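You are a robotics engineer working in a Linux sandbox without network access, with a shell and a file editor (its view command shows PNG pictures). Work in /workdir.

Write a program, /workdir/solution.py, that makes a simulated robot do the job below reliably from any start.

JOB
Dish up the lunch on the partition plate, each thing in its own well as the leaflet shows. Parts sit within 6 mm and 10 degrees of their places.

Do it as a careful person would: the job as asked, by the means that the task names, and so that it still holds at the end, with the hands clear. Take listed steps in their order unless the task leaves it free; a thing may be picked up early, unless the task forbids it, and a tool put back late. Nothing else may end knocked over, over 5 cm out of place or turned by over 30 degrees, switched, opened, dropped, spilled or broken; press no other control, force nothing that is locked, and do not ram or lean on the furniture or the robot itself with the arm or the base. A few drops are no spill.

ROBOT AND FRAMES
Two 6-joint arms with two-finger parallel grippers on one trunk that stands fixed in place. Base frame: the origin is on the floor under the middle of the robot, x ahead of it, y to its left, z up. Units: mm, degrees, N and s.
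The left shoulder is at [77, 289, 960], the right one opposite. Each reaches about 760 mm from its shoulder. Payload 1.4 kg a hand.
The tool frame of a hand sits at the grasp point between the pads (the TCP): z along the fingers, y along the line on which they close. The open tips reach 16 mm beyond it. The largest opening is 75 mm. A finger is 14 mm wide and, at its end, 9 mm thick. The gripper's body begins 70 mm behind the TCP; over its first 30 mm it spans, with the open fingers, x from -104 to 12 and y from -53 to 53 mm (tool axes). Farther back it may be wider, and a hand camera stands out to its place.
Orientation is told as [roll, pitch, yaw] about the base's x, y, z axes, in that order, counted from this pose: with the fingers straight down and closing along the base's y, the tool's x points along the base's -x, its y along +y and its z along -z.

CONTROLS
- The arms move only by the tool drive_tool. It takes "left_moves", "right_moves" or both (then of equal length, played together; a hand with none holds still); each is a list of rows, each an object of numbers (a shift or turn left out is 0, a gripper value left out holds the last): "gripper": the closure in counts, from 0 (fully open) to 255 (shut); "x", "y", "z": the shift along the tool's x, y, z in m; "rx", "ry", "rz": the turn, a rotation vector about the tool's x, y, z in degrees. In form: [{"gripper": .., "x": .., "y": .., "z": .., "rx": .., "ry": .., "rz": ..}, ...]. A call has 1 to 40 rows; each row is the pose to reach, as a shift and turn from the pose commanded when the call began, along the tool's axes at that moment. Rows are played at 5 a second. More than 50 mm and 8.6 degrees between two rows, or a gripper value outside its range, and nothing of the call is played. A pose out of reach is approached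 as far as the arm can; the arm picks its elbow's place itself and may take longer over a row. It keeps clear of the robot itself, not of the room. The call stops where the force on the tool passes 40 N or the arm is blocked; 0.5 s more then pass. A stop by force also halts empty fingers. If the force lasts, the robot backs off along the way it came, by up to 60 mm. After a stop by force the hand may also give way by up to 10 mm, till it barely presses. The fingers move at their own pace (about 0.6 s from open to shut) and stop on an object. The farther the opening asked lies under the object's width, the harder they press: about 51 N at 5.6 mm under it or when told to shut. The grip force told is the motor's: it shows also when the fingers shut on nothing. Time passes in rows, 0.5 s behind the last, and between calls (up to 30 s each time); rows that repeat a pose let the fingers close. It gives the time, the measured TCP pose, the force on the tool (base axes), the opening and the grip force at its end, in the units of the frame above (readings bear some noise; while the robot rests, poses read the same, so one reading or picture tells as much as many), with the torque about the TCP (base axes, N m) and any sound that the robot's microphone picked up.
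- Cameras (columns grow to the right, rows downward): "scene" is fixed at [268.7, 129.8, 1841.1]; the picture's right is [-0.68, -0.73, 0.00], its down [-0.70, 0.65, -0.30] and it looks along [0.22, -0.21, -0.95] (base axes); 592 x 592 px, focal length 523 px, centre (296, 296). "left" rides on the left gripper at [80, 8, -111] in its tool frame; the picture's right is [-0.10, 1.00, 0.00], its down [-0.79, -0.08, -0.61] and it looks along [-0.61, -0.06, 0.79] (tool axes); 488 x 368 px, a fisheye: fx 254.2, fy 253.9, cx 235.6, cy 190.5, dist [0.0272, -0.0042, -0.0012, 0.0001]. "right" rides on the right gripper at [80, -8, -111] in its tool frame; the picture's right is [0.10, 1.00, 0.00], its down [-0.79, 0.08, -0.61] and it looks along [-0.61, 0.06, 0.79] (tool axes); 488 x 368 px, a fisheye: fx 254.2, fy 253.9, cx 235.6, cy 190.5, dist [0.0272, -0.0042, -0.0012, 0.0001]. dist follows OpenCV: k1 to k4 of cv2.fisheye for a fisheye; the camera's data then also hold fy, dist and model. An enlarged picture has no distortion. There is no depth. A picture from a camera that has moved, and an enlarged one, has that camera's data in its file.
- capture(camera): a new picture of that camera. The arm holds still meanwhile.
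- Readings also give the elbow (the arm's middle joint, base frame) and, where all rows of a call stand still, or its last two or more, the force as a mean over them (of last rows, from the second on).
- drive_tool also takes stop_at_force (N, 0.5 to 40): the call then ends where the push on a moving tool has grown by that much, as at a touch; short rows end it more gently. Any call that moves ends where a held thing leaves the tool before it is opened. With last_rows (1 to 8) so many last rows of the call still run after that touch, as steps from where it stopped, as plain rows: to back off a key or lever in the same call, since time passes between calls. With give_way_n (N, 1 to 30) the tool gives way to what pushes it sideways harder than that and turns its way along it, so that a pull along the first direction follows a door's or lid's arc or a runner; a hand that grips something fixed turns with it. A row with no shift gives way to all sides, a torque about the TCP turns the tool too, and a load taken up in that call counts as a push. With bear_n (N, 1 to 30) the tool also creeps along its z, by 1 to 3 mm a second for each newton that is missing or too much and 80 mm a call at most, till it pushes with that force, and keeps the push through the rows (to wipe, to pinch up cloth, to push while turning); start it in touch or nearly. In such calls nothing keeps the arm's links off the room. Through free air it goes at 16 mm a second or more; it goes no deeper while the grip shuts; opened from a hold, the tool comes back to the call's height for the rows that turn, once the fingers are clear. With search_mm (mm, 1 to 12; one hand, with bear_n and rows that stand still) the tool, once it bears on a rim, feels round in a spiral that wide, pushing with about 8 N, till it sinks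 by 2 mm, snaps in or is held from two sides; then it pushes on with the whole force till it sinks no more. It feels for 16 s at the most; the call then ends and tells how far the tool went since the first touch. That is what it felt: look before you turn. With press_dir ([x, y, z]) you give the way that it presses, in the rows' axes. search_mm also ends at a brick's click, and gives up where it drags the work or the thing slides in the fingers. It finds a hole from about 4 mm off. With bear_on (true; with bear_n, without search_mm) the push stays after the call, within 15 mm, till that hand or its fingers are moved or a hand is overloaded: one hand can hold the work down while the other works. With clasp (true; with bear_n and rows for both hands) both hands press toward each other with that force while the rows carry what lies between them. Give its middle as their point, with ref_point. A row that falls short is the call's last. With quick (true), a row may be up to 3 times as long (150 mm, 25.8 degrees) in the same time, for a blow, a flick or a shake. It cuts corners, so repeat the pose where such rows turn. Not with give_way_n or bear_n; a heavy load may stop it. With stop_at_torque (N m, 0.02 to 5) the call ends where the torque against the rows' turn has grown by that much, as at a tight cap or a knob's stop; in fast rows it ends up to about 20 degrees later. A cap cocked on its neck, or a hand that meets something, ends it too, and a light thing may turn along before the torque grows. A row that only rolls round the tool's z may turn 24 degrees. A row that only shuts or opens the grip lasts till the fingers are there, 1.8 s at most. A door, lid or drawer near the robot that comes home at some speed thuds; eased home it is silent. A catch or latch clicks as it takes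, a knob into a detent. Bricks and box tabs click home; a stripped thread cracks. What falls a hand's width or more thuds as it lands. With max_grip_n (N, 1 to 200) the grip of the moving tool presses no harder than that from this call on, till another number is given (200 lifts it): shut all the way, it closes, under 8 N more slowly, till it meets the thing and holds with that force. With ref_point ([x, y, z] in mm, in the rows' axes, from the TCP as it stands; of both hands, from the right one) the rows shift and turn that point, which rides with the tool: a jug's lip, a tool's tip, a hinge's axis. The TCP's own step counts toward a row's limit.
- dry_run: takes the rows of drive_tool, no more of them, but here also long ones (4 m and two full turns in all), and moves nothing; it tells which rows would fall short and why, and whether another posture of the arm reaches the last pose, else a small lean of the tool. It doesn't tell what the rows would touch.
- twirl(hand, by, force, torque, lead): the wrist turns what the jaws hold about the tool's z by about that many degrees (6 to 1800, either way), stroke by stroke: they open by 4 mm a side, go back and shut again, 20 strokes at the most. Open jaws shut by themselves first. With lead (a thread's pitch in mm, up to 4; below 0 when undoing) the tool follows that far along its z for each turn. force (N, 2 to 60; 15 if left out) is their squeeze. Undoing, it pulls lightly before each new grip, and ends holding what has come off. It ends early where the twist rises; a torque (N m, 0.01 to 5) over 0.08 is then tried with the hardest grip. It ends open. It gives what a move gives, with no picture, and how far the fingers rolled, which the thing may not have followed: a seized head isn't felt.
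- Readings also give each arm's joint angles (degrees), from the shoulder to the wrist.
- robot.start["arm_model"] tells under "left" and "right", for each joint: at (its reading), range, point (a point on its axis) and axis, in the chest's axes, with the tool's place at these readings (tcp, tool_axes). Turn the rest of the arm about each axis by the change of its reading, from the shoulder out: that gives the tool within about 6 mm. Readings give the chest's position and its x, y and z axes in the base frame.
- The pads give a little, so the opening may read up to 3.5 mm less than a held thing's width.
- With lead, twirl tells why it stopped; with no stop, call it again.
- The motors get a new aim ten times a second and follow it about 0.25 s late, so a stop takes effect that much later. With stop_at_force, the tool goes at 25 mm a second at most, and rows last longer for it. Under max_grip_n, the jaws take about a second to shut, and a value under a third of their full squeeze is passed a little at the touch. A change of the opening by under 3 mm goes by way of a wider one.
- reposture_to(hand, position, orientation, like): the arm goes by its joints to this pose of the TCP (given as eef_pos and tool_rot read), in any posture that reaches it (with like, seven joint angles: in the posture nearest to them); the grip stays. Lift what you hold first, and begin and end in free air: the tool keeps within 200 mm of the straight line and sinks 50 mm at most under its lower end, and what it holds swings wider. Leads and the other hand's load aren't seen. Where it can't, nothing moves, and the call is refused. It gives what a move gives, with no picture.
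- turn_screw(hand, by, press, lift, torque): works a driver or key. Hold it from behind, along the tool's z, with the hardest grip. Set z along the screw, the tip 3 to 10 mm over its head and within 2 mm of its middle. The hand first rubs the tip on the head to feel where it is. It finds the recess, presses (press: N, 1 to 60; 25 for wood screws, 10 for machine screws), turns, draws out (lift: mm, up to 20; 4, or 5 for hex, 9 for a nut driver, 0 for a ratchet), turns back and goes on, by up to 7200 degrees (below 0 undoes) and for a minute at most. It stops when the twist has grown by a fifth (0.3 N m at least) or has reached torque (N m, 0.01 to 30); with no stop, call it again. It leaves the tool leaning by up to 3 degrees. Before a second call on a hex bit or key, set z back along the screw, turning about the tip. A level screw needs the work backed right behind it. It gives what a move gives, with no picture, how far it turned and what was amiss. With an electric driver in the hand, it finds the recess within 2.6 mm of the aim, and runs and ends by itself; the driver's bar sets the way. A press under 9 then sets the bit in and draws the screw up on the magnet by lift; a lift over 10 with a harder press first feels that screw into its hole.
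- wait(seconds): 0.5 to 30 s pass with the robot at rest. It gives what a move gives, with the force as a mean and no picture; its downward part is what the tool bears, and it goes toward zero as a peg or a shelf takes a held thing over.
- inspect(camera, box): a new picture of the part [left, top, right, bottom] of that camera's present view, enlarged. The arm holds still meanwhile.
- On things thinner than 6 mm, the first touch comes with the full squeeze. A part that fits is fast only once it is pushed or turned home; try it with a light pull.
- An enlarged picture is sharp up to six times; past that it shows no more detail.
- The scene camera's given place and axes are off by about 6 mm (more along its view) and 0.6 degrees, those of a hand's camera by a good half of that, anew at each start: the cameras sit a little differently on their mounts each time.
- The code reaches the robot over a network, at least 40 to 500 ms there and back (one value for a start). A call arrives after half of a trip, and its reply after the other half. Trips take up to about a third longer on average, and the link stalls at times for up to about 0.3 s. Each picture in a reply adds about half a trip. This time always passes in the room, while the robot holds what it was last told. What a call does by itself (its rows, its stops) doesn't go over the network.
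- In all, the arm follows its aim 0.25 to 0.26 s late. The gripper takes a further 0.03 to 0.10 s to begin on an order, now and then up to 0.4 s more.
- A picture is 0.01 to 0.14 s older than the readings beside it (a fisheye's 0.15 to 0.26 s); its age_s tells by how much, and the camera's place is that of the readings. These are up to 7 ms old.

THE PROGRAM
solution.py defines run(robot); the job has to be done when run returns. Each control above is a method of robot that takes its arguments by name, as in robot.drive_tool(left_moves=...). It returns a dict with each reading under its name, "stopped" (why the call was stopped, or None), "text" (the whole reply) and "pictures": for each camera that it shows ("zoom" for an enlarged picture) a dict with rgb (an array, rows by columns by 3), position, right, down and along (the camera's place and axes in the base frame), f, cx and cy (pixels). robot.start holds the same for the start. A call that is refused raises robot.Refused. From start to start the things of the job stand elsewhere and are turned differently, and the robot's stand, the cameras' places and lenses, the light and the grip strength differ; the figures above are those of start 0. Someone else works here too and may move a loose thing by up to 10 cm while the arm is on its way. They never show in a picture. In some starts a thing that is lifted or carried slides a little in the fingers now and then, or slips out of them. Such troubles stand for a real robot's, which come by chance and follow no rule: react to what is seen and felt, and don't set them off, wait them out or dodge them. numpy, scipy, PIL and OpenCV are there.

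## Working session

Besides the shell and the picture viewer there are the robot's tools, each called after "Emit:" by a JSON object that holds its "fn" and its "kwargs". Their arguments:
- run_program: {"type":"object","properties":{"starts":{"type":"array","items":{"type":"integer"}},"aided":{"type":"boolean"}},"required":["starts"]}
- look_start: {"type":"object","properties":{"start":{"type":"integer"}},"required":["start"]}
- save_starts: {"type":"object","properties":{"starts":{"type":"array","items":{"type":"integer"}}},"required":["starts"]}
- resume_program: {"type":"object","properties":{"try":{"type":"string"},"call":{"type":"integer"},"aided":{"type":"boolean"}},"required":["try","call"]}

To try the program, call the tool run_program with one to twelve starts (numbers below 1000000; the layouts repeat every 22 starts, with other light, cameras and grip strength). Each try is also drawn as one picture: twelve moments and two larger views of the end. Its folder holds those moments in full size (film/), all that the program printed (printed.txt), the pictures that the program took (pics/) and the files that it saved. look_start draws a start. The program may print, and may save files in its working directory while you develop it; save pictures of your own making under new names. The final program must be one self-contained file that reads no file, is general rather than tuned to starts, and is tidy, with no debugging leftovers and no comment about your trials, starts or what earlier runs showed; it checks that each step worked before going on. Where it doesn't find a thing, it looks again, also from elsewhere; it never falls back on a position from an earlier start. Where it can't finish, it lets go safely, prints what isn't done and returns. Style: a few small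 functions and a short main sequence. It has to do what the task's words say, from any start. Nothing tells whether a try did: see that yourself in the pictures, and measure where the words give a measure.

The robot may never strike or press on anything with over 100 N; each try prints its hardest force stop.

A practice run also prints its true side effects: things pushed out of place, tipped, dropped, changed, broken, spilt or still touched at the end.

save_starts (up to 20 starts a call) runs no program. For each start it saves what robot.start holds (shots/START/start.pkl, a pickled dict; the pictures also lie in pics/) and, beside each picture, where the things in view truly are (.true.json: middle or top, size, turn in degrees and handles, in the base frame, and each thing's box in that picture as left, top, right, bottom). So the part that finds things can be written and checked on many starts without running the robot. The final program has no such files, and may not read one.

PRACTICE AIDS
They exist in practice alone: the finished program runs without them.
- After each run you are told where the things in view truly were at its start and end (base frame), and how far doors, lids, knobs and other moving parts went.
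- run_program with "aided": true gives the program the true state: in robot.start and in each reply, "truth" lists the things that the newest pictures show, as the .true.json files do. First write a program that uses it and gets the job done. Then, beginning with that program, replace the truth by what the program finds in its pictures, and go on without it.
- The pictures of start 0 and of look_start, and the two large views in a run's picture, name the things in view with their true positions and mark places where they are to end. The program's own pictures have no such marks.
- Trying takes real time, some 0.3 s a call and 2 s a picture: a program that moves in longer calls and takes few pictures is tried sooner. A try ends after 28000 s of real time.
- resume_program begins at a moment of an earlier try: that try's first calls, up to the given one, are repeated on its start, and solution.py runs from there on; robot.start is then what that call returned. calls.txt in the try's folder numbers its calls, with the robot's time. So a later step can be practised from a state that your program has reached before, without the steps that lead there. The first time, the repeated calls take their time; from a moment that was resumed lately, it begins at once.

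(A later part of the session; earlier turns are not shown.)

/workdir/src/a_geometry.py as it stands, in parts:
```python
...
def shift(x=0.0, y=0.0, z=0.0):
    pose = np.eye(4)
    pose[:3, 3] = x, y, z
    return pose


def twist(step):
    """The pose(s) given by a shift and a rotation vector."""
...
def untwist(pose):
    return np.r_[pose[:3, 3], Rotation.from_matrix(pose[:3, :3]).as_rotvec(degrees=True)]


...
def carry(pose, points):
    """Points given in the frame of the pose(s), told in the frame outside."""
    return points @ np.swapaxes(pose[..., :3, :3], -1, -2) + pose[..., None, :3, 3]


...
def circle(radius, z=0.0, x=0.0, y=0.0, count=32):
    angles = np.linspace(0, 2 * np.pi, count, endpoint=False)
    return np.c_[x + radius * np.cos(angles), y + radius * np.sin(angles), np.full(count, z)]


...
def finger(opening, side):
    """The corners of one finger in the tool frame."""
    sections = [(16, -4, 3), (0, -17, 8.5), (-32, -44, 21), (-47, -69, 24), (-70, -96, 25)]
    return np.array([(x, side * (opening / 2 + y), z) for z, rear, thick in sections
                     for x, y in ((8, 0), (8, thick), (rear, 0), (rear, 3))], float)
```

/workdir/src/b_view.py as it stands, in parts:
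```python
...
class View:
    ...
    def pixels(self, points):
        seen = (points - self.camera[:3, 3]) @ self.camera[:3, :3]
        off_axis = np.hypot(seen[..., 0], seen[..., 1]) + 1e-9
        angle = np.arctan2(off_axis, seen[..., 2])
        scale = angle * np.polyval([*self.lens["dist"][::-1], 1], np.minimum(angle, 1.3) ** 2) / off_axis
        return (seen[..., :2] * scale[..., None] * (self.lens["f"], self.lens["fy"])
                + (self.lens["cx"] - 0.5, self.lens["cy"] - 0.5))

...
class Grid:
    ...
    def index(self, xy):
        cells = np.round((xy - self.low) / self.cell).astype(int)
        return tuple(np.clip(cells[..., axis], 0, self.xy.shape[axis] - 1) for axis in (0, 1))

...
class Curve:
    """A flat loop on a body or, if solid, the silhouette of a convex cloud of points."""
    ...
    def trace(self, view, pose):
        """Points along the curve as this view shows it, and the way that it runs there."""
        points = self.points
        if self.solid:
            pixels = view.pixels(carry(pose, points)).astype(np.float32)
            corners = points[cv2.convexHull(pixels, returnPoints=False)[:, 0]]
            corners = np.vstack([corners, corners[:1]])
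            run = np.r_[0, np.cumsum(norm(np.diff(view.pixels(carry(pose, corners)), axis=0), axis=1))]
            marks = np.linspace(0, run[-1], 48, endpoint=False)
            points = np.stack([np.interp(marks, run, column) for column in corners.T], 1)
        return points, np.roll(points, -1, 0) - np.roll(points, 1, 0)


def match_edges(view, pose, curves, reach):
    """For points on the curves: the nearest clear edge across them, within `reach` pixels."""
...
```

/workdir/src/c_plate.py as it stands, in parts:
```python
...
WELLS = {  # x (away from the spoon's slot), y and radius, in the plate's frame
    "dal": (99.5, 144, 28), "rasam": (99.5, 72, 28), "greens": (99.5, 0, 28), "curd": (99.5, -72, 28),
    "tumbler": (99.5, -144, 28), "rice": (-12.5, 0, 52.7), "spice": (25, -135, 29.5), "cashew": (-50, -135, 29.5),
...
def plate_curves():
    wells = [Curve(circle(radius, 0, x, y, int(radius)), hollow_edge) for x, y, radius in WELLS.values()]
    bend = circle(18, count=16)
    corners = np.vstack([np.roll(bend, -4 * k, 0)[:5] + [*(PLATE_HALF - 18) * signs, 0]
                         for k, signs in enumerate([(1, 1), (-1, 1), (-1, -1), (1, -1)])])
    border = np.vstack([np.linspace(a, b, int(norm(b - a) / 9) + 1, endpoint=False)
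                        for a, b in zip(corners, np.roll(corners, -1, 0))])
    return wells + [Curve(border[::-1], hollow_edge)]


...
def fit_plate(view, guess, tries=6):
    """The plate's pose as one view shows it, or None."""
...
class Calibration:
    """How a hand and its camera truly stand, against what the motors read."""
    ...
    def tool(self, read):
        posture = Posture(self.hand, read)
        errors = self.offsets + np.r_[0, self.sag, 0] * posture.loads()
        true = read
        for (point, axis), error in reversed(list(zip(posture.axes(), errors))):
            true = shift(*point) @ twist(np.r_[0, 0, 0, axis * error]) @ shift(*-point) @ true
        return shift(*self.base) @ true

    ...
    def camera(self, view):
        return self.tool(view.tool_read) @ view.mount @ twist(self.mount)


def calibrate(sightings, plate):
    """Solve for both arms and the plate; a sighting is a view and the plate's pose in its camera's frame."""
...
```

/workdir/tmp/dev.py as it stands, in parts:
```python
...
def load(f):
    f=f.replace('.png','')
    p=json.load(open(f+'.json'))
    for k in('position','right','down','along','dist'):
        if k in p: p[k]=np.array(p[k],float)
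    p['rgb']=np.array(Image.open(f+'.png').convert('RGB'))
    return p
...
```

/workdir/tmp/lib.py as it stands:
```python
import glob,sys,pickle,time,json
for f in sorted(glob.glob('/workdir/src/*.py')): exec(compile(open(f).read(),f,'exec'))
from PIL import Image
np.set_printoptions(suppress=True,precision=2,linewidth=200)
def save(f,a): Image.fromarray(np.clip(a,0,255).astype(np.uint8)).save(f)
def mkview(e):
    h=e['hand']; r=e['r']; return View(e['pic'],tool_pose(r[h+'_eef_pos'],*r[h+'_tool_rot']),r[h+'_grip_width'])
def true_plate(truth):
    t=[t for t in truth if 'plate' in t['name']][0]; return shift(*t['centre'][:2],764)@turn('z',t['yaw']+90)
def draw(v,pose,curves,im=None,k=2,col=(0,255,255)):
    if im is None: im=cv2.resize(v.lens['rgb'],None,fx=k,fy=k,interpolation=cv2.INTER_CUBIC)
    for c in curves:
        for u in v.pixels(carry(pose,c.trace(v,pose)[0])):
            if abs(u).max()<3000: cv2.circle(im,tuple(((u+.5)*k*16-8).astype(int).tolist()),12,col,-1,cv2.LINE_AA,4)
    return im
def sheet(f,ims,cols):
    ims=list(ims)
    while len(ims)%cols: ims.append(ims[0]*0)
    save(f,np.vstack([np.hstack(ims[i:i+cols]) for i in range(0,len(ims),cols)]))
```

```bash
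cd /workdir && cat > tmp/t5.py <<'E'
exec(open('tmp/lib.py').read())
# bundle: refine well model, then scale from kinematics
sets=[]
for f in ['008_start%d'%s for s in (0,2,7,9,6,11)]+['006_start16','006_start8']:
    D=pickle.load(open(f'runs/{f}/log.pkl','rb')); P=true_plate(D['truth'])
    for h in SHOULDERS:
        L=[e for e in D['log'] if e['hand']==h and e.get('tag')!='hover']; S=[]; g=P
        for e in L:
            v=mkview(e); v.camera=Calibration(h).camera(v); p,q=fit_plate(v,P,8)
            if p is not None and q>.66: S.append([v,p,e.get('tag')])
        sets.append((f,h,P,S))
pickle.dump(sets,open('tmp/sets.pkl','wb'))
W={k:list(v) for k,v in WELLS.items()}
for it in range(4):
    bias={}
    for f,h,P,S in sets:
        for x in S:
            v=x[0]; x[1]=p=fit([v],x[1],PLATE_CURVES,[30,30,30,8,8,8],(2,2))[0]
            for i,c in enumerate(PLATE_CURVES[:-1]):
                pts,ac,off,cl=match_edges(v,p,[c],2); ok=cl[:,0]>.6; d=pts-c.points.mean(0)
                sc=(ac*(v.pixels(carry(p,pts+d/norm(d,axis=1,keepdims=True)))-v.pixels(carry(p,pts)))).sum(1)
                bias.setdefault(i,[]).append(np.c_[d,off[:,0]/sc][ok&(abs(sc)>.6)])
    for (i,b),k in zip(bias.items(),W):
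        b=np.vstack(b); a=np.arctan2(b[:,1],b[:,0]); W[k]=np.array(W[k])+1.3*np.linalg.lstsq(np.c_[np.cos(a),np.sin(a),1+0*a],b[:,3],rcond=None)[0]
    WELLS=W; PLATE_CURVES=plate_curves()
print(W)
for f,h,P,S in sets:
    if len(S)<6: continue
    out=[]
    for sc in (.99,1,1.01):
        Z=[(v,inv(v.camera)@p) for v,p,_ in S]
        for v,x in Z: x[:3,3]*=sc
        c,pl=calibrate({h:Z},P); E=np.array([untwist(inv(pl)@c[h].camera(v)@x) for v,x in Z])
        e=((E/[1,1,1,.25,.25,.25])**2).sum(1); out.append((np.log1p(e/25)*25).sum())
        if sc==1: E1=E
    print(f,h,len(S),np.array(out),'scale',1+.01*(out[0]-out[2])/2/(out[0]+out[2]-2*out[1]),np.round(norm(E1[:,:3],axis=1),1))
E
python3 tmp/t5.py
```

```text
{'dal': array([ 98.56, 142.84,  27.47]), 'rasam': array([98.51, 71.39, 27.49]), 'greens': array([98.47,  0.01, 27.48]), 'curd': array([ 98.46, -71.41,  27.48]), 'tumbler': array([  98.5 , -142.88,   27.49]), 'rice': array([-12.43,   0.08,  52.21]), 'spice': array([  25.2 , -134.01,   29.01]), 'cashew': array([ -50.14, -134.09,   28.99]), 'vadai': array([ 25.23, 134.05,  31.48]), 'cake': array([-50.2 , 134.25,  31.5 ]), 'left ball': array([-110.87,  134.36,   17.52]), 'right ball': array([-110.86, -134.21,   17.57])}
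008_start0 left 11 [175.63 137.41 118.23] scale 1.0150775305688353 [ 3.2  1.7  1.   0.9  1.5  2.3  0.6 17.5  6.6  1.   1. ]
008_start2 left 12 [78.12 54.01 49.44] scale 1.0073396884498946 [2.2 2.6 2.2 0.9 1.3 1.4 1.4 2.1 1.4 0.8 0.8 1.5]
008_start2 right 10 [66.21 49.84 46.2 ] scale 1.007856780236698 [6.  1.  1.2 0.8 1.2 1.6 0.7 1.1 1.3 1.2]
008_start7 left 11 [67.78 61.66 62.09] scale 1.004351323026687 [5.6 4.  0.6 0.5 0.9 1.3 1.5 1.3 0.6 0.5 0.9]
008_start7 right 11 [115.35  96.18  92.53] scale 1.0073539887729128 [4.1 3.8 0.8 2.2 0.8 1.4 1.1 0.8 1.6 1.6 2.5]
008_start9 left 10 [134.08 122.77 129.12] scale 1.0014061880626082 [ 4.1  2.   1.3  1.5  0.8  6.2 10.4  1.4  2.   1.2]
008_start9 right 10 [32.58 21.33 16.2 ] scale 1.0133713786334804 [1.9 0.2 1.1 0.9 1.2 1.2 0.9 0.4 1.6 0.7]
008_start6 left 11 [45.8  38.31 40.78] scale 1.0025175902634194 [2.8 2.1 0.3 0.8 0.9 1.4 1.3 1.3 0.8 1.1 1.5]
008_start6 right 9 [13.14  7.85 10.12] scale 1.0019940167086834 [0.3 0.7 0.4 0.7 1.2 0.7 0.6 0.6 1. ]
008_start11 left 11 [32.38 26.08 27.69] scale 1.0029642403091246 [2.1 1.7 0.7 0.5 0.7 1.1 1.  1.2 0.6 0.7 1.3]
008_start11 right 11 [56.33 39.74 40.73] scale 1.0044353913680137 [1.9 1.7 0.4 1.2 0.4 1.3 1.6 0.8 1.  1.3 1.6]
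006_start16 left 24 [75.32 44.75 32.48] scale 1.0117022217472247 [0.7 2.2 0.9 1.1 1.2 0.8 0.9 1.5 1.5 0.6 0.4 0.7 1.2 2.1 0.9 2.1 0.8 0.5 0.5 0.9 0.9 1.  1.6 1.3]
006_start16 right 24 [75.4  47.3  35.65] scale 1.012077846063546 [1.3 1.1 1.2 1.1 0.9 1.  0.5 1.2 1.3 1.  1.8 1.6 0.6 0.5 0.4 1.9 0.3 0.6 1.4 1.8 0.6 0.9 1.4 2.5]
006_start8 left 23 [67.47 37.48 29.08] scale 1.0088933361404386 [0.6 1.8 0.8 1.  1.  0.5 1.2 2.1 0.5 1.1 1.9 1.  1.1 0.5 1.  0.3 1.4 1.4 0.6 0.7 0.7 0.9 0.7]
006_start8 right 24 [100.94  76.04  65.23] scale 1.012676637779071 [1.4 0.4 1.4 1.6 1.  0.9 2.1 0.4 0.9 1.9 1.6 1.8 1.2 1.3 0.7 1.4 1.5 1.6 1.8 0.7 1.3 1.4 1.1 1.9]
```

```bash
cd /workdir && python3 - <<'E'
s=open('src/c_plate.py').read()
a=s.index('    "dal": (99.5'); b=s.index('SLOT =')
s=s[:a]+'''    "dal": (99.3, 144, 27.7), "rasam": (99.3, 72, 27.7), "greens": (99.3, 0, 27.7), "curd": (99.3, -72, 27.7),
    "tumbler": (99.3, -144, 27.7), "rice": (-12.5, 0, 52.6), "spice": (25.4, -135, 29.2), "cashew": (-50.5, -135, 29.2),
    "vadai": (25.4, 135, 31.7), "cake": (-50.5, 135, 31.7), "left ball": (-112, 135, 17.7), "right ball": (-112, -135, 17.7)}
'''+s[b:]
s=s.replace("bend = circle(18, count=16)","bend = circle(19.3, count=16)")
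open('src/c_plate.py','w').write(s)
E
cat > tmp/t6.py <<'E'
exec(open('tmp/lib.py').read())
for s,h in ((0,'left'),(9,'left'),(7,'right'),(2,'left')):
    D=pickle.load(open(f'runs/008_start{s}/log.pkl','rb')); P=true_plate(D['truth'])
    Z=[];ee=[]
    for e in [e for e in D['log'] if e['hand']==h and e['tag']!='hover']:
        v=mkview(e); v.camera=Calibration(h).camera(v); p,q=fit_plate(v,P,8)
        if p is not None: Z.append((v,inv(v.camera)@p)); ee.append((e,q))
    c,pl=calibrate({h:Z},P); print(s,h)
    for (v,x),(e,q) in zip(Z,ee):
        Tt=pl@inv(x)@inv(v.mount@twist(c[h].mount)); Tm=c[h].tool(v.tool_read)
        print(e['tag'][:3],'%.2f'%q,untwist(inv(pl)@c[h].camera(v)@x),'tool',untwist(inv(Tm)@Tt),np.round(e['r'][h+'_joint angles']).astype(int),np.round(untwist(inv(e['G'])@v.tool_read)[:3],1))
E
python3 tmp/t6.py
```

```text
0 left
sur 0.78 [ 0.66  1.81 -0.73  0.14  0.23 -0.06] tool [ 1.45 -1.8   1.24  0.13 -0.24 -0.05] [-14   7   0 116  57  90 -14] [-0.3 -1.8  0.5]
sur 0.84 [-0.27  0.51 -1.32  0.15  0.12 -0.08] tool [ 0.58 -0.35 -0.03  0.14 -0.13 -0.08] [-10  35   0  77  68  90 -10] [-0.7  1.5 -0.9]
sur 0.90 [-1.03 -0.72 -1.34 -0.06 -0.08 -0.11] tool [-0.94  0.68 -1.53 -0.09  0.09 -0.08] [-8 47  0 56 57 88 -8] [1.  1.4 0.6]
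sur 0.90 [-0.37  0.83 -0.4  -0.02  0.    0.18] tool [-1.08 -0.88 -0.15  0.04 -0.01  0.18] [17 54  0 44 63 96 16] [-1.6 -1.8  0.9]
sur 0.88 [-0.4   0.28  0.89 -0.15  0.09 -0.03] tool [-0.17 -0.69  0.62 -0.15 -0.08 -0.04] [22 42  0 66 72 90 22] [0.4 1.7 2. ]
sur 0.85 [ 0.92 -0.09  0.69 -0.39  0.04  0.11] tool [ 0.68 -0.41 -0.25 -0.4  -0.02  0.1 ] [ 31  16   0 105  60  90  31] [-0.7 -2.  -1.3]
cal 0.90 [-0.91 -1.3   0.93 -0.28  0.42 -0.12] tool [ 0.3   0.5   1.29 -0.47 -0.16 -0.13] [34 61  0 39 80 90  0] [-0.7  1.5 -0.8]
cal 0.88 [-0.64  0.64 -0.2   0.18  0.2   0.14] tool [-0.21 -0.49  0.19  0.27 -0.03  0.14] [30 64  0 37 79 90 75] [ 0.6  0.3 -0.7]
cal 0.86 [ 8.02 -7.77 12.54 -0.79 -1.13 -0.21] tool [ 4.53  9.26 10.11 -1.16  0.75 -0.18] [30 73  0 19 82 90 55] [-3.1 22.9  2.3]
cal 0.87 [ 1.92 -4.8   0.52  0.21  0.3  -0.38] tool [ 1.    5.32  0.7   0.27 -0.23 -0.39] [31 73  0 19 82 91 53] [ 57.    0.2 -53. ]
cal 0.87 [-0.03 -0.18 -0.14 -0.67  0.57  0.  ] tool [-0.5  -0.71  0.1  -0.63  0.59  0.2 ] [ 33  63   0  41  62  76 -44] [ 0.9 -2.9 -0.5]
cal 0.91 [ 0.75  0.48  0.49 -0.22  0.36  0.09] tool [ 0.54 -1.4   0.87 -0.39 -0.15  0.07] [34 62  0 34 84 90  0] [ 0.7 -0.8 -0.4]
9 left
sur 0.81 [ 0.83  0.44 -4.93  0.04  0.49  0.34] tool [-2.48  2.72 -0.82  0.5   0.03  0.32] [-14   7   0 116  58  90 -14] [ 1.1 -1.7 -0.1]
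sur 0.89 [-1.12 -0.37 -1.45  0.05  0.1  -0.01] tool [-0.47 -0.88 -1.06  0.09  0.05 -0.02] [22 42  0 66 72 90 22] [-1.2 -1.5  0.9]
sur 0.86 [-0.08  0.23  0.53 -0.01 -0.02 -0.  ] tool [ 0.3  -0.14  0.45 -0.02 -0.01 -0.  ] [ 31  16   0 105  60  90  32] [ 0.3 -3.1 -1.4]
cal 0.86 [ 1.19  0.24  0.17 -0.32 -0.21 -0.08] tool [ 1.15 -0.09  0.24 -0.38 -0.07 -0.07] [48 58  0 43 79 90  0] [ 1.8  1.2 -2. ]
cal 0.84 [-0.08 -0.27  0.46 -0.1   0.05 -0.04] tool [-0.06 -0.08  0.51  0.09 -0.06 -0.04] [44 58  0 48 73 90 75] [ 1.1 -0.9  2.4]
cal 0.86 [-2.74 -5.49 -2.94 -0.72  0.26 -0.36] tool [-5.07 -1.52 -2.3   0.08 -0.76 -0.38] [46 75  0 17 88 90 32] [ 0.5 -2.3  2.6]
cal 0.81 [ 4.91  4.79  8.51  0.5  -1.2  -0.  ] tool [ 9.62 -0.77  4.45 -0.39  1.2   0.3 ] [49 48  0 74 28 90  0] [ 1.9 -0.5  0.8]
cal 0.77 [ 0.78  0.24  0.52 -0.15 -0.27 -0.02] tool [ 0.4   0.4   0.5  -0.28 -0.12 -0.07] [42 63  0 45 84 82 32] [-2.3 -0.4 -2.1]
cal 0.76 [-2.18 -0.11 -0.04 -0.72 -0.06  0.04] tool [-2.12 -0.76  0.77 -0.66  0.06  0.29] [ 47  55   0  55  55  76 -44] [-0.1 -1.4 -0.5]
cal 0.87 [ 0.54  0.64  0.85 -0.27 -0.3   0.09] tool [ 0.81 -0.72  0.78 -0.4   0.03  0.11] [48 44  0 68 68 90  0] [-0.8  0.6  0. ]
7 right
sur 0.80 [-0.28 -1.05 -4.06 -0.46  0.35  0.  ] tool [ 0.58 -0.07  0.07 -0.46 -0.35  0.03] [-14   7   0 116  58  90 -14] [ 1.7 -0.7 -1. ]
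sur 0.85 [-1.6  -0.22 -4.61 -0.4   0.36 -0.08] tool [-1.39 -0.71 -1.78 -0.4  -0.36 -0.05] [-10  35   0  77  68  90  -9] [-2.9  1.  -0.1]
sur 0.86 [-0.19 -0.75 -0.78 -0.13  0.28 -0.02] tool [ 0.36  0.45 -0.57 -0.13 -0.28 -0.01] [22 42  0 65 73 90 22] [-2.4  0.5  0.5]
sur 0.78 [ 1.93 -0.05  1.33  0.32 -0.01  0.06] tool [2.12 0.89 0.14 0.32 0.01 0.05] [ 31  15   0 105  60  90  31] [ 1.5  1.4 -1.8]
cal 0.92 [ 0.29 -0.46  0.43  0.35  0.52 -0.03] tool [ 0.04  1.61  0.46  0.62 -0.09 -0.04] [48 60  0 39 80 90  0] [-0.5 -2.  -1.2]
cal 0.84 [-0.08  0.87  1.24  0.11  0.86  0.13] tool [-0.22  1.36  1.47  0.6   0.62  0.12] [ 54  51   0  61  68  90 -75] [0.7 0.4 1.2]
cal 0.89 [ 0.7   0.    0.31  0.02  0.2  -0.05] tool [ 0.84 -0.52  0.34 -0.09 -0.18 -0.05] [43 51  0 61 68 90 75] [0.6 0.5 0.1]
cal 0.85 [-0.07 -0.48 -0.4   0.33  0.63 -0.33] tool [-0.36  1.16 -0.29  0.42 -0.19 -0.63] [48 43  0 82 24 90  0] [-0.2 -0.6 -0.2]
cal 0.83 [-0.   -0.46  1.41  0.31  0.83  0.12] tool [-1.32  1.18  1.57  0.79  0.29  0.31] [ 55  63   0  45  84  98 -33] [-1.2  0.9 -0.5]
cal 0.91 [-1.2   1.14  0.22  0.15  0.28  0.05] tool [-0.67 -0.99  0.5   0.17 -0.27 -0.02] [ 49  49   0  66  50 104  44] [-0.6 -2.3  0.4]
cal 0.92 [-0.47  1.26  1.75  0.5   0.38  0.19] tool [0.45 0.38 1.56 0.63 0.11 0.17] [48 38  0 77 65 90  1] [-1.3  0.8  1.1]
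2 left
sur 0.82 [-0.13  0.59 -1.78  0.3   0.09 -0.09] tool [ 0.6  -0.14  0.26  0.29 -0.11 -0.08] [-14   7   0 116  57  90 -14] [ 0.9 -2.2  0.6]
sur 0.82 [-1.05 -0.1  -3.09  0.36 -0.04 -0.09] tool [-0.5   1.02 -0.92  0.36  0.01 -0.07] [-10  35   0  76  69  90 -10] [-2.9 -0.7 -1.4]
sur 0.82 [ 0.76  0.92 -0.39  0.16  0.05  0.11] tool [ 0.5  -0.8  -0.34  0.18 -0.06  0.05] [17 53  0 46 62 96 16] [ 1.4 -1.  -0.2]
sur 0.77 [-0.58 -0.67  0.17 -0.07  0.01 -0.11] tool [-0.29  0.51  0.05 -0.07  0.   -0.11] [22 41  0 67 71 90 22] [-0.4  3.5  2.5]
sur 0.91 [ 0.56 -0.28  1.11 -0.22  0.1   0.03] tool [ 0.71 -0.24  0.92 -0.22 -0.09  0.02] [ 31  16   0 105  59  90  31] [-0.3  0.3  1. ]
cal 0.80 [-1.09 -0.89  0.06 -0.13  0.27 -0.08] tool [-0.02  0.85  0.12 -0.27 -0.12 -0.09] [37 54  0 50 75 90  0] [-4.4 -2.5 -3.1]
cal 0.84 [ 1.09 -0.24  0.45  0.02 -0.    0.1 ] tool [0.62 0.87 0.5  0.01 0.01 0.1 ] [31 46  0 72 64 90 74] [0.  3.1 1.4]
cal 0.83 [-0.08 -1.9   0.88 -0.32  0.47 -0.15] tool [ 0.84 -1.25  0.97 -0.24  0.5  -0.17] [ 42  44   0  73  62  90 -74] [ 0.1  0.1 -1.1]
cal 0.80 [-1.19 -0.7   0.02 -0.21  0.34 -0.07] tool [-0.31  0.95  0.13 -0.37 -0.12  0.11] [36 38  0 91 20 89  0] [ 0.3 -0.9  0.6]
cal 0.72 [ 0.14  0.7   0.59 -0.07  0.25  0.13] tool [ 0.18 -0.73  0.76 -0.1  -0.26  0.09] [30 64  0 44 85 82 33] [-1.4  0.1  0. ]
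cal 0.77 [ 0.41  1.02  0.17 -0.39  0.36  0.06] tool [-1.32 -0.99  0.53 -0.35  0.35  0.18] [ 35  43   0  78  45  76 -44] [ 0.5 -1.3 -0.9]
cal 0.86 [ 0.65  1.23  0.54 -0.24  0.18  0.08] tool [-0.36 -1.8   0.46 -0.31  0.02  0.07] [36 33  0 86 62 90  0] [-0.4 -0.1 -0.3]
```

```bash
cd /workdir && cat >> tmp/lib.py <<'E'
def loadrun(s):
    D=pickle.load(open(f'runs/008_start{s}/log.pkl','rb')); c,plate=pickle.load(open(f'tmp/cal{s}.pkl','rb'))
    D['cal']={h:Calibration(h,v) for h,v in c.items()}; D['plate']=plate; D['W']=plate@inv(true_plate(D['truth']))
    for e in D['log']:
        e['v']=v=mkview(e); v.camera=D['cal'][e['hand']].camera(v)
    return D
E
python3 tmp/t4.py | grep -v '^0\.' | head -18; cat > tmp/t7.py <<'E'
exec(open('tmp/lib.py').read())
ims=[]
for s in (2,7,9,6,11):
    D=loadrun(s)
    for h in SHOULDERS:
        e=[e for e in D['log'] if e['hand']==h and e['tag']=='cal'][0]; v=e['v']; T=D['cal'][h].tool(v.tool_read); w=e['r'][h+'_grip_width']
        for side in (-1,1):
            u=v.pixels(carry(T,finger(w,side))); c=u[0]+[0,18]; k=5; A=np.array([[k,0,100-k*c[0]],[0,k,130-k*c[1]]])
            im=cv2.warpAffine(v.lens['rgb'],A,(200,260),flags=cv2.INTER_CUBIC)
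            for p in u: cv2.circle(im,tuple((A@[*p,1]).astype(int).tolist()),2,(255,0,0),-1)
            ims.append(im)
sheet('tmp/a.png',ims,8)
E
python3 tmp/t7.py
```

```text
 0 16s [-22.88 -16.6    0.     0.     0.    -1.99]
   left 12 [4.69 3.7  5.65 0.48 0.89 0.15] [-2.7  -0.11 -0.38  1.66  0.59  2.56] [0.05 0.05 0.53 0.75] [-0.65  1.81  4.9  -0.44  0.01  0.12] [-0.17 -0.23 -0.09]
   right 5 [8.38 2.32 6.73 0.43 1.16 0.16] [-2.39  1.07 -0.46  7.5   1.95 -1.61] [0.03 0.37 1.28 0.65] [ 0.43  4.39 -2.78  0.06  0.04 -0.04] [ 0.17  0.23 -0.86]
 2 14s [-3.25  8.39  0.    0.    0.    0.89]
   left 12 [0.75 0.9  1.15 0.23 0.23 0.1 ] [ 0.36 -0.17 -0.38  1.39  1.79  3.6 ] [0.04 0.12 0.51 0.71] [-0.44 -1.27  0.28 -0.11 -0.41 -0.19] [ 0.05 -0.25  0.46]
   right 12 [0.56 0.6  1.71 0.27 0.37 0.17] [ 0.97 -0.75 -0.14 -1.07  0.31  0.17] [0.07 0.06 0.52 0.56] [-0.97  0.29  3.09 -0.3   0.11  0.12] [-0.05  0.25  0.31]
 7 13s [1.34 4.5  0.   0.   0.   0.75]
   left 11 [0.9  0.84 2.01 0.32 0.22 0.09] [ 0.24 -0.89 -0.19 -0.39  1.91 -0.21] [0.05 0.12 0.69 0.7 ] [-1.73  0.3  -6.24 -0.38  0.1   0.12] [ 0.05 -1.14  0.6 ]
   right 11 [0.83 0.8  2.32 0.32 0.45 0.14] [ 1.18 -0.86 -0.47 -2.02 -1.76  0.86] [0.1  0.11 0.54 0.5 ] [ 0.06 -0.74 -0.17 -0.57  0.25  0.21] [-0.05  1.14  0.62]
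 9 15s [ 4.33  5.78  0.    0.    0.   -1.75]
   left 10 [1.99 2.32 3.21 0.4  0.44 0.15] [-1.89  0.05 -0.83 -3.64  2.73  0.02] [0.04 0.2  0.68 0.7 ] [-0.57  1.3  -5.52 -0.43 -0.15 -0.1 ] [-0.13  0.51  0.94]
   right 12 [0.63 0.55 0.67 0.23 0.13 0.13] [-2.02 -0.69  0.6  -1.03  1.85  3.14] [0.04 0.07 0.35 0.59] [ 1.15 -0.4   3.66 -0.26 -0.14 -0.05] [ 0.13 -0.51  0.11]
 6 14s [-3.04  2.23  0.    0.    0.   -0.05]
   left 11 [0.92 0.7  1.14 0.2  0.24 0.09] [-0.06 -0.49 -0.08 -0.12  0.4   4.51] [0.04 0.11 0.52 0.69] [ 0.08  0.56 -1.01 -0.52 -0.11  0.06] [-0.02  0.09  0.64]
   right 11 [0.51 0.59 0.53 0.13 0.14 0.12] [-0.47 -0.14 -0.63  0.51  0.5   5.11] [0.03 0.12 0.53 0.61] [-0.62 -1.31 -3.97 -0.29 -0.    0.19] [ 0.02 -0.09  0.69]
 11 13s [-3.57  1.91  0.    0.    0.    0.24]
   left 11 [0.69 0.55 0.92 0.19 0.18 0.08] [-0.24 -0.22 -0.5   0.56  1.14  0.27] [0.03 0.11 0.54 0.69] [-2.92  0.04 -0.41 -0.08 -0.1   0.04] [ 0.   -0.9   0.41]
   right 11 [0.75 0.71 1.02 0.2  0.29 0.12] [ 0.32 -0.65 -0.14 -0.54 -0.12 -0.35] [0.06 0.12 0.55 0.54] [-3.76  5.21  1.21 -0.54  0.17  0.25] [-0.    0.9   1.03]
```

View /workdir/tmp/a.png

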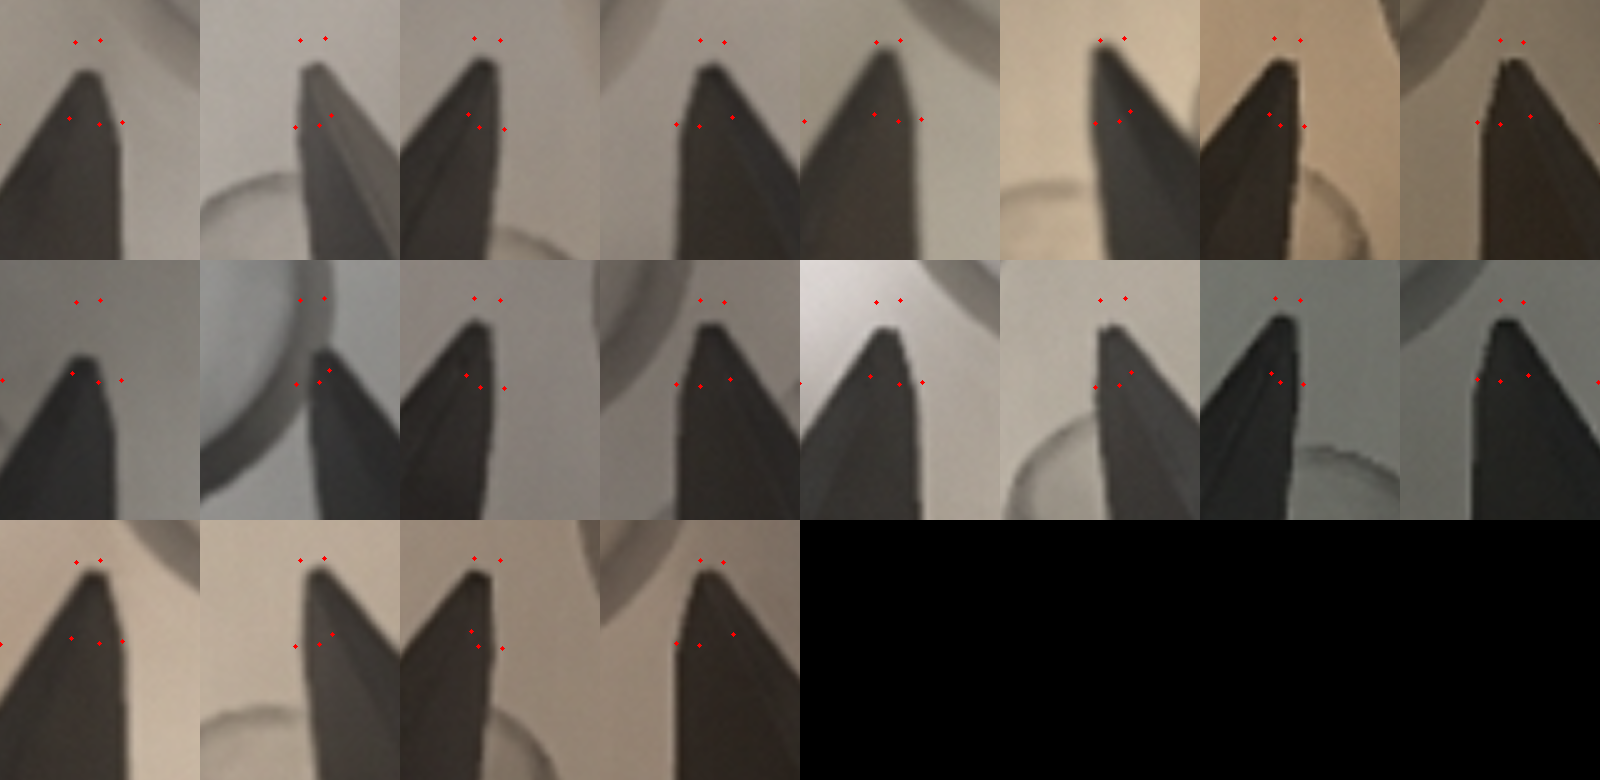

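```bash
cd /workdir && cat > tmp/t8.py <<'E'
exec(open('tmp/lib.py').read())
def tips(q,w):
    xf,xr,t0,xf1,xr1,t1,y0=q
    return [Curve(np.array([(x,s*(w/2+y0+y),z) for x,y,z in ((xf,0,16),(xf,t0,16),(xr,0,16),(xr,t0,16),(xf1,0,-6),(xf1,t1,-6),(xr1,0,-6))]),hollow_edge,True) for s in (1,-1)]
V=[]
for s in (2,7,9,6,11):
    D=loadrun(s)
    for h in SHOULDERS:
        for e in [e for e in D['log'] if e['hand']==h and e['tag']=='cal'][:4]:
            v=e['v']; v.free[:]=1; V.append((s,h,v,D['cal'][h].tool(v.tool_read),e['r'][h+'_grip_width']))
q=np.array([5,-4,3,8,-20,10.5,0.])
for it in range(5):
    Ts=[fit([v],T,tips(q,75),[5,5,5,.01,.01,.01],(6,4,3,2,2)) for s,h,v,T,w in V]
    d=np.array([untwist(inv(T)@t[0])[:3] for (s,h,v,T,w),t in zip(V,Ts)]); ok=np.array([(s,h)!=(9,'left') for s,h,*_ in V]); m=d[ok].mean(0)
    print(q,m,np.mean([t[1] for t in Ts]))
    M=[]
    for (s,h,v,T,w),t in zip(V,Ts):
        pts,ac,off,cl=match_edges(v,t[0],tips(q,75),2); k=(cl[:,0]>.8)&(pts[:,2]>-5.5)
        M.append((v,t[0]@shift(-m[0],0,0),v.pixels(carry(t[0],pts))[k]+(off*ac)[k]))
    def res(q):
        R=[]
        for v,T,u in M:
            H=[cv2.convexHull(v.pixels(carry(T,c.points)).astype(np.float32)) for c in tips(q,75)]
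            R+=[max(cv2.pointPolygonTest(h,tuple(p.astype(float)),True) for h in H) for p in u]
        return np.r_[R,(q[6])*30]
    q=least_squares(res,q,diff_step=None,x_scale=1,loss='soft_l1',f_scale=.3,jac=lambda q:np.stack([(res(q+e*.05)-res(q-e*.05))/.1 for e in np.eye(7)],1),max_nfev=6).x
for (s,h,v,T,w),t,dd in zip(V,Ts,d): print(s,h,w,dd,'%.2f'%t[1])
E
python3 tmp/t8.py
```

```text
[  5.   -4.    3.    8.  -20.   10.5   0. ] [-2.64 -0.23  4.28] 0.09729079377345212
[  4.31  -3.36  -0.82   6.22 -24.07   9.18  -0.13] [-3.21 -0.07  3.53] 0.1265312335035937
[  0.57  -1.82   2.1    0.4  -23.85  12.36  -1.44] [-1.99 -0.03  2.52] 0.1268071771926973
[ -2.28  -1.4   -2.21  -0.61 -29.69  11.2   -0.35] [-1.73 -0.01  1.75] 0.1243180779037393
[ -3.7   -5.73  -1.81  -1.17 -32.32   8.61  -0.24] [-1.75 -0.21  1.67] 0.13316212486059747
2 left 74.8 [-2.06 -0.83  2.95] 0.10
2 left 74.8 [ 0.32 -1.46  3.06] 0.11
2 left 74.8 [-1.5   1.32  3.55] 0.14
2 left 74.8 [-1.51 -1.56  3.03] 0.12
2 right 75.0 [-2.98  0.21 -0.51] 0.12
2 right 75.0 [-3.97  1.23  1.71] 0.14
2 right 75.0 [-2.72  1.61  1.41] 0.11
2 right 75.0 [-0.8   1.04  0.92] 0.11
7 left 75.1 [-1.36 -1.13  3.42] 0.12
7 left 75.1 [-2.33 -1.62  1.8 ] 0.11
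7 left 75.1 [-4.74 -0.91  1.97] 0.13
7 left 75.1 [-3.69 -1.05  2.09] 0.16
7 right 74.6 [-2.67  1.24 -0.14] 0.15
7 right 74.6 [ 0.13 -0.43  3.65] 0.13
7 right 74.6 [-1.12  0.6   0.13] 0.18
7 right 74.6 [-0.91 -0.34 -1.4 ] 0.19
9 left 74.6 [-1.33 -0.09  3.01] 0.11
9 left 74.6 [-0.12 -1.06  3.15] 0.11
9 left 74.6 [-1.16 -0.94  2.68] 0.13
9 left 74.6 [-2.9  -0.96  2.23] 0.19
9 right 74.2 [-1.19 -0.39  0.07] 0.12
9 right 74.2 [-1.76  0.26  3.05] 0.11
9 right 74.2 [0.11 1.19 4.3 ] 0.12
9 right 74.2 [ 1.58  0.67 -0.16] 0.18
6 left 74.7 [-1.71 -1.08  0.78] 0.12
6 left 74.7 [ 0.19 -1.72  1.65] 0.13
6 left 74.7 [-2.52  0.03  0.75] 0.14
6 left 74.7 [-0.21 -2.69  2.36] 0.16
6 right 74.9 [-0.5  -0.47  1.36] 0.16
6 right 74.9 [-3.46 -1.08 -0.25] 0.12
6 right 74.9 [-2.29 -1.18  3.69] 0.13
6 right 74.9 [-1.25 -0.68  1.97] 0.17
11 left 74.9 [-0.86 -0.56  3.25] 0.11
11 left 74.9 [-2.16  0.48  3.09] 0.09
11 left 74.9 [-3.45  0.11  3.23] 0.13
11 left 74.9 [-3.89 -1.48  2.17] 0.15
11 right 74.9 [-3.78  1.69  0.46] 0.11
11 right 74.9 [-3.09 -0.31 -0.6 ] 0.13
11 right 74.9 [-1.92  1.28  1.06] 0.15
11 right 74.9 [0.89 0.33 0.1 ] 0.15
```

```bash
cd /workdir && sed -i 's/cv2.convexHull(pixels, returnPoints=False)/cv2.convexHull(pixels, clockwise=True, returnPoints=False)/' src/b_view.py && python3 tmp/t8.py | awk 'NR<=5 || NR%2==0'
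```

```text
[  5.   -4.    3.    8.  -20.   10.5   0. ] [-1.55 -0.23 -0.74] 0.4480192649322472
[  5.61  -4.38   3.32   5.64 -21.75   7.17   0.03] [-0.15 -0.22 -0.55] 0.6316113429663923
[  5.8   -5.22   2.81   6.08 -23.27   6.59   0.22] [-0.08 -0.22 -0.44] 0.6410702021021264
[  5.79  -5.51   2.72   5.96 -23.36   6.63   0.27] [-0.08 -0.21 -0.31] 0.6422402346346848
[  5.71  -5.55   2.73   5.81 -23.39   6.71   0.3 ] [-0.08 -0.21 -0.2 ] 0.641542065560787
2 left 74.8 [-0.76 -0.18 -1.  ] 0.67
2 left 74.8 [-0.29  0.96 -1.12] 0.63
2 right 75.0 [-0.08 -0.07 -1.05] 0.65
2 right 75.0 [ 0.61  0.3  -0.38] 0.67
7 left 75.1 [ 0.4  -0.87  1.13] 0.65
7 left 75.1 [-0.6  -0.65  0.06] 0.60
7 right 74.6 [ 0.09  0.07 -0.7 ] 0.68
7 right 74.6 [ 0.3  -0.12 -0.47] 0.68
9 left 74.6 [-1.79  0.06 -5.5 ] 0.66
9 left 74.6 [-1.57  0.21 -5.91] 0.67
9 right 74.2 [-0.36 -0.36 -0.75] 0.67
9 right 74.2 [-0.68 -0.   -1.1 ] 0.66
6 left 74.7 [-1.09 -0.52 -0.42] 0.67
6 left 74.7 [-0.87  0.85 -0.19] 0.63
6 right 74.9 [-0.43 -0.42  0.62] 0.67
6 right 74.9 [-0.48 -0.44  0.66] 0.67
11 left 74.9 [0.62 0.53 0.36] 0.65
11 left 74.9 [ 0.62 -0.93  0.34] 0.62
11 right 74.9 [ 1.12 -0.6  -0.47] 0.67
11 right 74.9 [ 0.28 -0.35 -0.61] 0.66
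```

```bash
cd /workdir && cat > tmp/t9.py <<'E'
exec(open('tmp/lib.py').read())
for s in (2,6):
    D=loadrun(s)
    for h in SHOULDERS:
        L=[e for e in D['log'] if e['hand']==h]; M0=L[0]['v'].mount
        d=np.array([untwist(inv(M0)@e['v'].mount) for e in L]); print(s,h,untwist(M0),d.std(0),abs(d).max(0))
    e=L[8]; print(e['r']['text'][:900]); print(e['r']['right_eef_pos'],e['r']['right_tool_rot'],e['r']['right_joint angles'])
E
python3 tmp/t9.py
```

```text
2 left [  79.85    7.17 -110.19  -28.5   -31.45   91.8 ] [0.49 0.29 0.17 0.05 0.03 0.03] [1.7  0.7  0.4  0.16 0.09 0.05]
2 right [  80.34   -7.38 -110.7   -30.65  -27.76   81.18] [0.16 0.18 0.13 0.04 0.04 0.04] [0.69 0.44 0.36 0.09 0.11 0.14]
clock: 98.5
left_eef_pos: [248.6, 376.9, 961.8]
left_tool_rot: [-0.3, -0.5, 0.0]
left_contact_force: [0.1, 0.9, -0.3]
left_mean force: [0.23, 0.49, -0.25]
left_torque: [0.02, 0.0, -0.02]
left_grip_width: 74.8
left_grasp_force: 0.1
left_joint angles: [-18.6, -6.1, 0.0, 114.4, 71.3, 89.5, -18.6]
left_elbow: [52.5, 295.6, 1224.6]
right_eef_pos: [417.0, 1.1, 847.1]
right_tool_rot: [0.0, 0.1, -39.2]
right_contact_force: [1.4, 0.8, -0.5]
right_mean force: [1.77, 1.11, -0.08]
right_torque: [0.0, 0.01, 0.0]
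right_grip_width: 75.0
right_grasp_force: 0.0
right_joint angles: [34.9, 51.8, 0.0, 60.1, 68.0, 89.9, 74.1]
right_elbow: [246.4, -170.8, 1125.3]
right joints allow a turn about the tool's z of: [40.0, -200.0]
chest position: [-0.0, -0.1, 960.0]
chest axes: [[1.0, 0.0, 0.0], [0.0, 1.0, 0.0], [0.0, 0.0, 1.0]]
[417.0, 1.1, 847.1] [0.0, 0.1, -39.2] [34.9, 51.8, 0.0, 60.1, 68.0, 89.9, 74.1]
6 left [  80.2     6.87 -110.17  -28.51  -31.36   91.6 ] [0.52 0.37 0.3  0.03 0.03 0.05] [1.88 0.92 0.74 0.09 0.09 0.13]
6 right [  80.14   -7.42 -110.68  -30.54  -27.71   81.  ] [0.22 0.18 0.16 0.04 0.04 0.03] [0.86 0.64 0.4  0.1  0.13 0.07]
clock: 127.5
left_eef_pos: [250.8, 375.5, 957.6]
left_tool_rot: [-0.1, -0.4, -0.1]
left_contact_force: [0.1, -0.1, -1.0]
left_mean force: [0.24, -0.11, -0.06]
left_torque: [0.04, 0.0, 0.0]
left_grip_width: 74.7
left_grasp_force: 0.1
left_joint angles: [-17.9, -5.7, 0.0, 115.0, 70.3, 89.7, -18.1]
left_elbow: [54.7, 297.6, 1221.9]
right_eef_pos: [368.7, -2.2, 844.2]
right_tool_rot: [-0.2, 0.2, -35.3]
right_contact_force: [0.4, 0.5, 0.1]
right_mean force: [1.08, 0.78, -0.15]
right_torque: [0.0, -0.01, 0.0]
right_grip_width: 74.9
right_grasp_force: 0.0
right_joint angles: [38.3, 42.3, 0.0, 77.7, 60.2, 89.9, 73.6]
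right_elbow: [214.6, -177.7, 1154.3]
right joints allow a turn about the tool's z of: [40.0, -200.0]
chest position: [-0.2, -0.0, 959.9]
chest axes: [[1.0, 0.0, 0.0], [0.0, 1.0, 0.0], [0.0, 0.0, 1.0]]
[368.7, -2.2, 844.2] [-0.2, 0.2, -35.3] [38.3, 42.3, 0.0, 77.7, 60.2, 89.9, 73.6]
```

```bash
cd /workdir && cat > tmp/t10.py <<'E'
exec(open('tmp/lib.py').read())
sets=pickle.load(open('tmp/sets.pkl','rb'))
for f,h,P,S in sets[1:]:
    if len(S)<6: continue
    Z=[]
    for v,p,_ in S:
        p=fit([v],p,PLATE_CURVES,[30,30,30,8,8,8],(4,3,2,2))[0]; Z.append((v,inv(v.camera)@p,v.tool_read.copy(),v.mount.copy()))
    M0=Z[0][3]@twist(np.mean([untwist(inv(Z[0][3])@z[3]) for z in Z],0)); out=[]
    for mode in ('asis','tool','cam'):
        for v,x,T,M in Z:
            v.tool_read,v.mount={'asis':(T,M),'tool':(T,M0),'cam':(T@M@inv(M0),M0)}[mode]
        c,pl=calibrate({h:[z[:2] for z in Z]},P)
        E=np.array([untwist(inv(c[h].tool(v.tool_read))@pl@inv(x)@inv(v.mount@twist(c[h].mount))) for v,x,*_ in Z])
        out.append(mode+' %.2f %.2f'%(np.mean(np.minimum(norm(E[:,:3],axis=1),3)),np.mean(norm(E[:,3:],axis=1))))
    print(f,h,out,c[h].sag)
for v,x,T,M in Z[:12]: print(untwist(inv(M0)@M)[:3],(T@M)[:3,3]-(T@M0)[:3,3],T[:3,3])
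E
python3 tmp/t10.py
```

```text
008_start2 left ['asis 1.19 0.32', 'tool 1.16 0.33', 'cam 1.20 0.32'] [0.04 0.12 0.52 0.72]
008_start2 right ['asis 1.25 0.32', 'tool 1.24 0.32', 'cam 1.25 0.32'] [0.07 0.12 0.53 0.55]
008_start7 left ['asis 1.26 0.37', 'tool 1.20 0.37', 'cam 1.27 0.37'] [0.05 0.12 0.68 0.7 ]
008_start7 right ['asis 1.55 0.54', 'tool 1.54 0.53', 'cam 1.55 0.54'] [0.1  0.11 0.54 0.51]
008_start9 left ['asis 1.71 0.48', 'tool 1.69 0.44', 'cam 1.71 0.48'] [0.04 0.21 0.67 0.7 ]
008_start9 right ['asis 0.90 0.22', 'tool 0.82 0.21', 'cam 0.89 0.22'] [0.   0.08 0.34 0.6 ]
008_start6 left ['asis 1.17 0.30', 'tool 1.14 0.30', 'cam 1.17 0.30'] [0.04 0.11 0.52 0.69]
008_start6 right ['asis 0.73 0.16', 'tool 0.79 0.16', 'cam 0.73 0.16'] [0.05 0.15 0.54 0.65]
008_start11 left ['asis 0.97 0.25', 'tool 0.95 0.27', 'cam 0.97 0.25'] [0.03 0.1  0.54 0.68]
008_start11 right ['asis 1.19 0.34', 'tool 1.16 0.35', 'cam 1.19 0.34'] [0.06 0.12 0.55 0.54]
006_start16 left ['asis 0.93 0.19', 'tool 0.89 0.19', 'cam 0.93 0.19'] [0.04 0.15 0.53 0.71]
006_start16 right ['asis 1.05 0.18', 'tool 1.05 0.17', 'cam 1.05 0.18'] [0.04 0.09 0.39 0.67]
006_start8 left ['asis 0.86 0.17', 'tool 0.89 0.17', 'cam 0.86 0.17'] [0.05 0.06 0.47 0.57]
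006_start8 right ['asis 1.15 0.28', 'tool 1.16 0.27', 'cam 1.15 0.28'] [0.07 0.06 0.36 0.55]
[-0.07 -0.23  0.1 ] [-0.   -0.07 -0.25] [449.3  -0.9 888.6]
[ 0.   -0.36 -0.11] [-0.14 -0.24 -0.25] [464.7  14.7 874.8]
[ 0.06 -0.02  0.01] [ 0.01  0.06 -0.02] [399.1 -84.8 842.6]
[-0.13 -0.23 -0.25] [ 0.01 -0.36  0.  ] [372.   40.8 827.9]
[0.13 0.26 0.04] [ 0.26 -0.04  0.14] [432.4   6.3 856.9]
[-0.08 -0.01  0.1 ] [ 0.03 -0.11 -0.06] [421.2 -26.  829. ]
[-0.18 -0.01  0.07] [ 0.19  0.02 -0.01] [470.1 -58.3 853.3]
[-0.13  0.03 -0.29] [-0.09 -0.28  0.12] [439.8  36.1 834.1]
[-0.2  -0.14 -0.19] [-0.15 -0.27 -0.02] [425.6  57.2 859.6]
[-0.1   0.23  0.18] [ 0.12 -0.27  0.09] [315.7 -26.5 865.2]
[-0.25 -0.14 -0.06] [-0.19 -0.21 -0.07] [402.2 -62.2 885.5]
[ 0.19  0.27 -0.3 ] [-0.2  -0.16  0.37] [430.7 -87.5 848.3]
```

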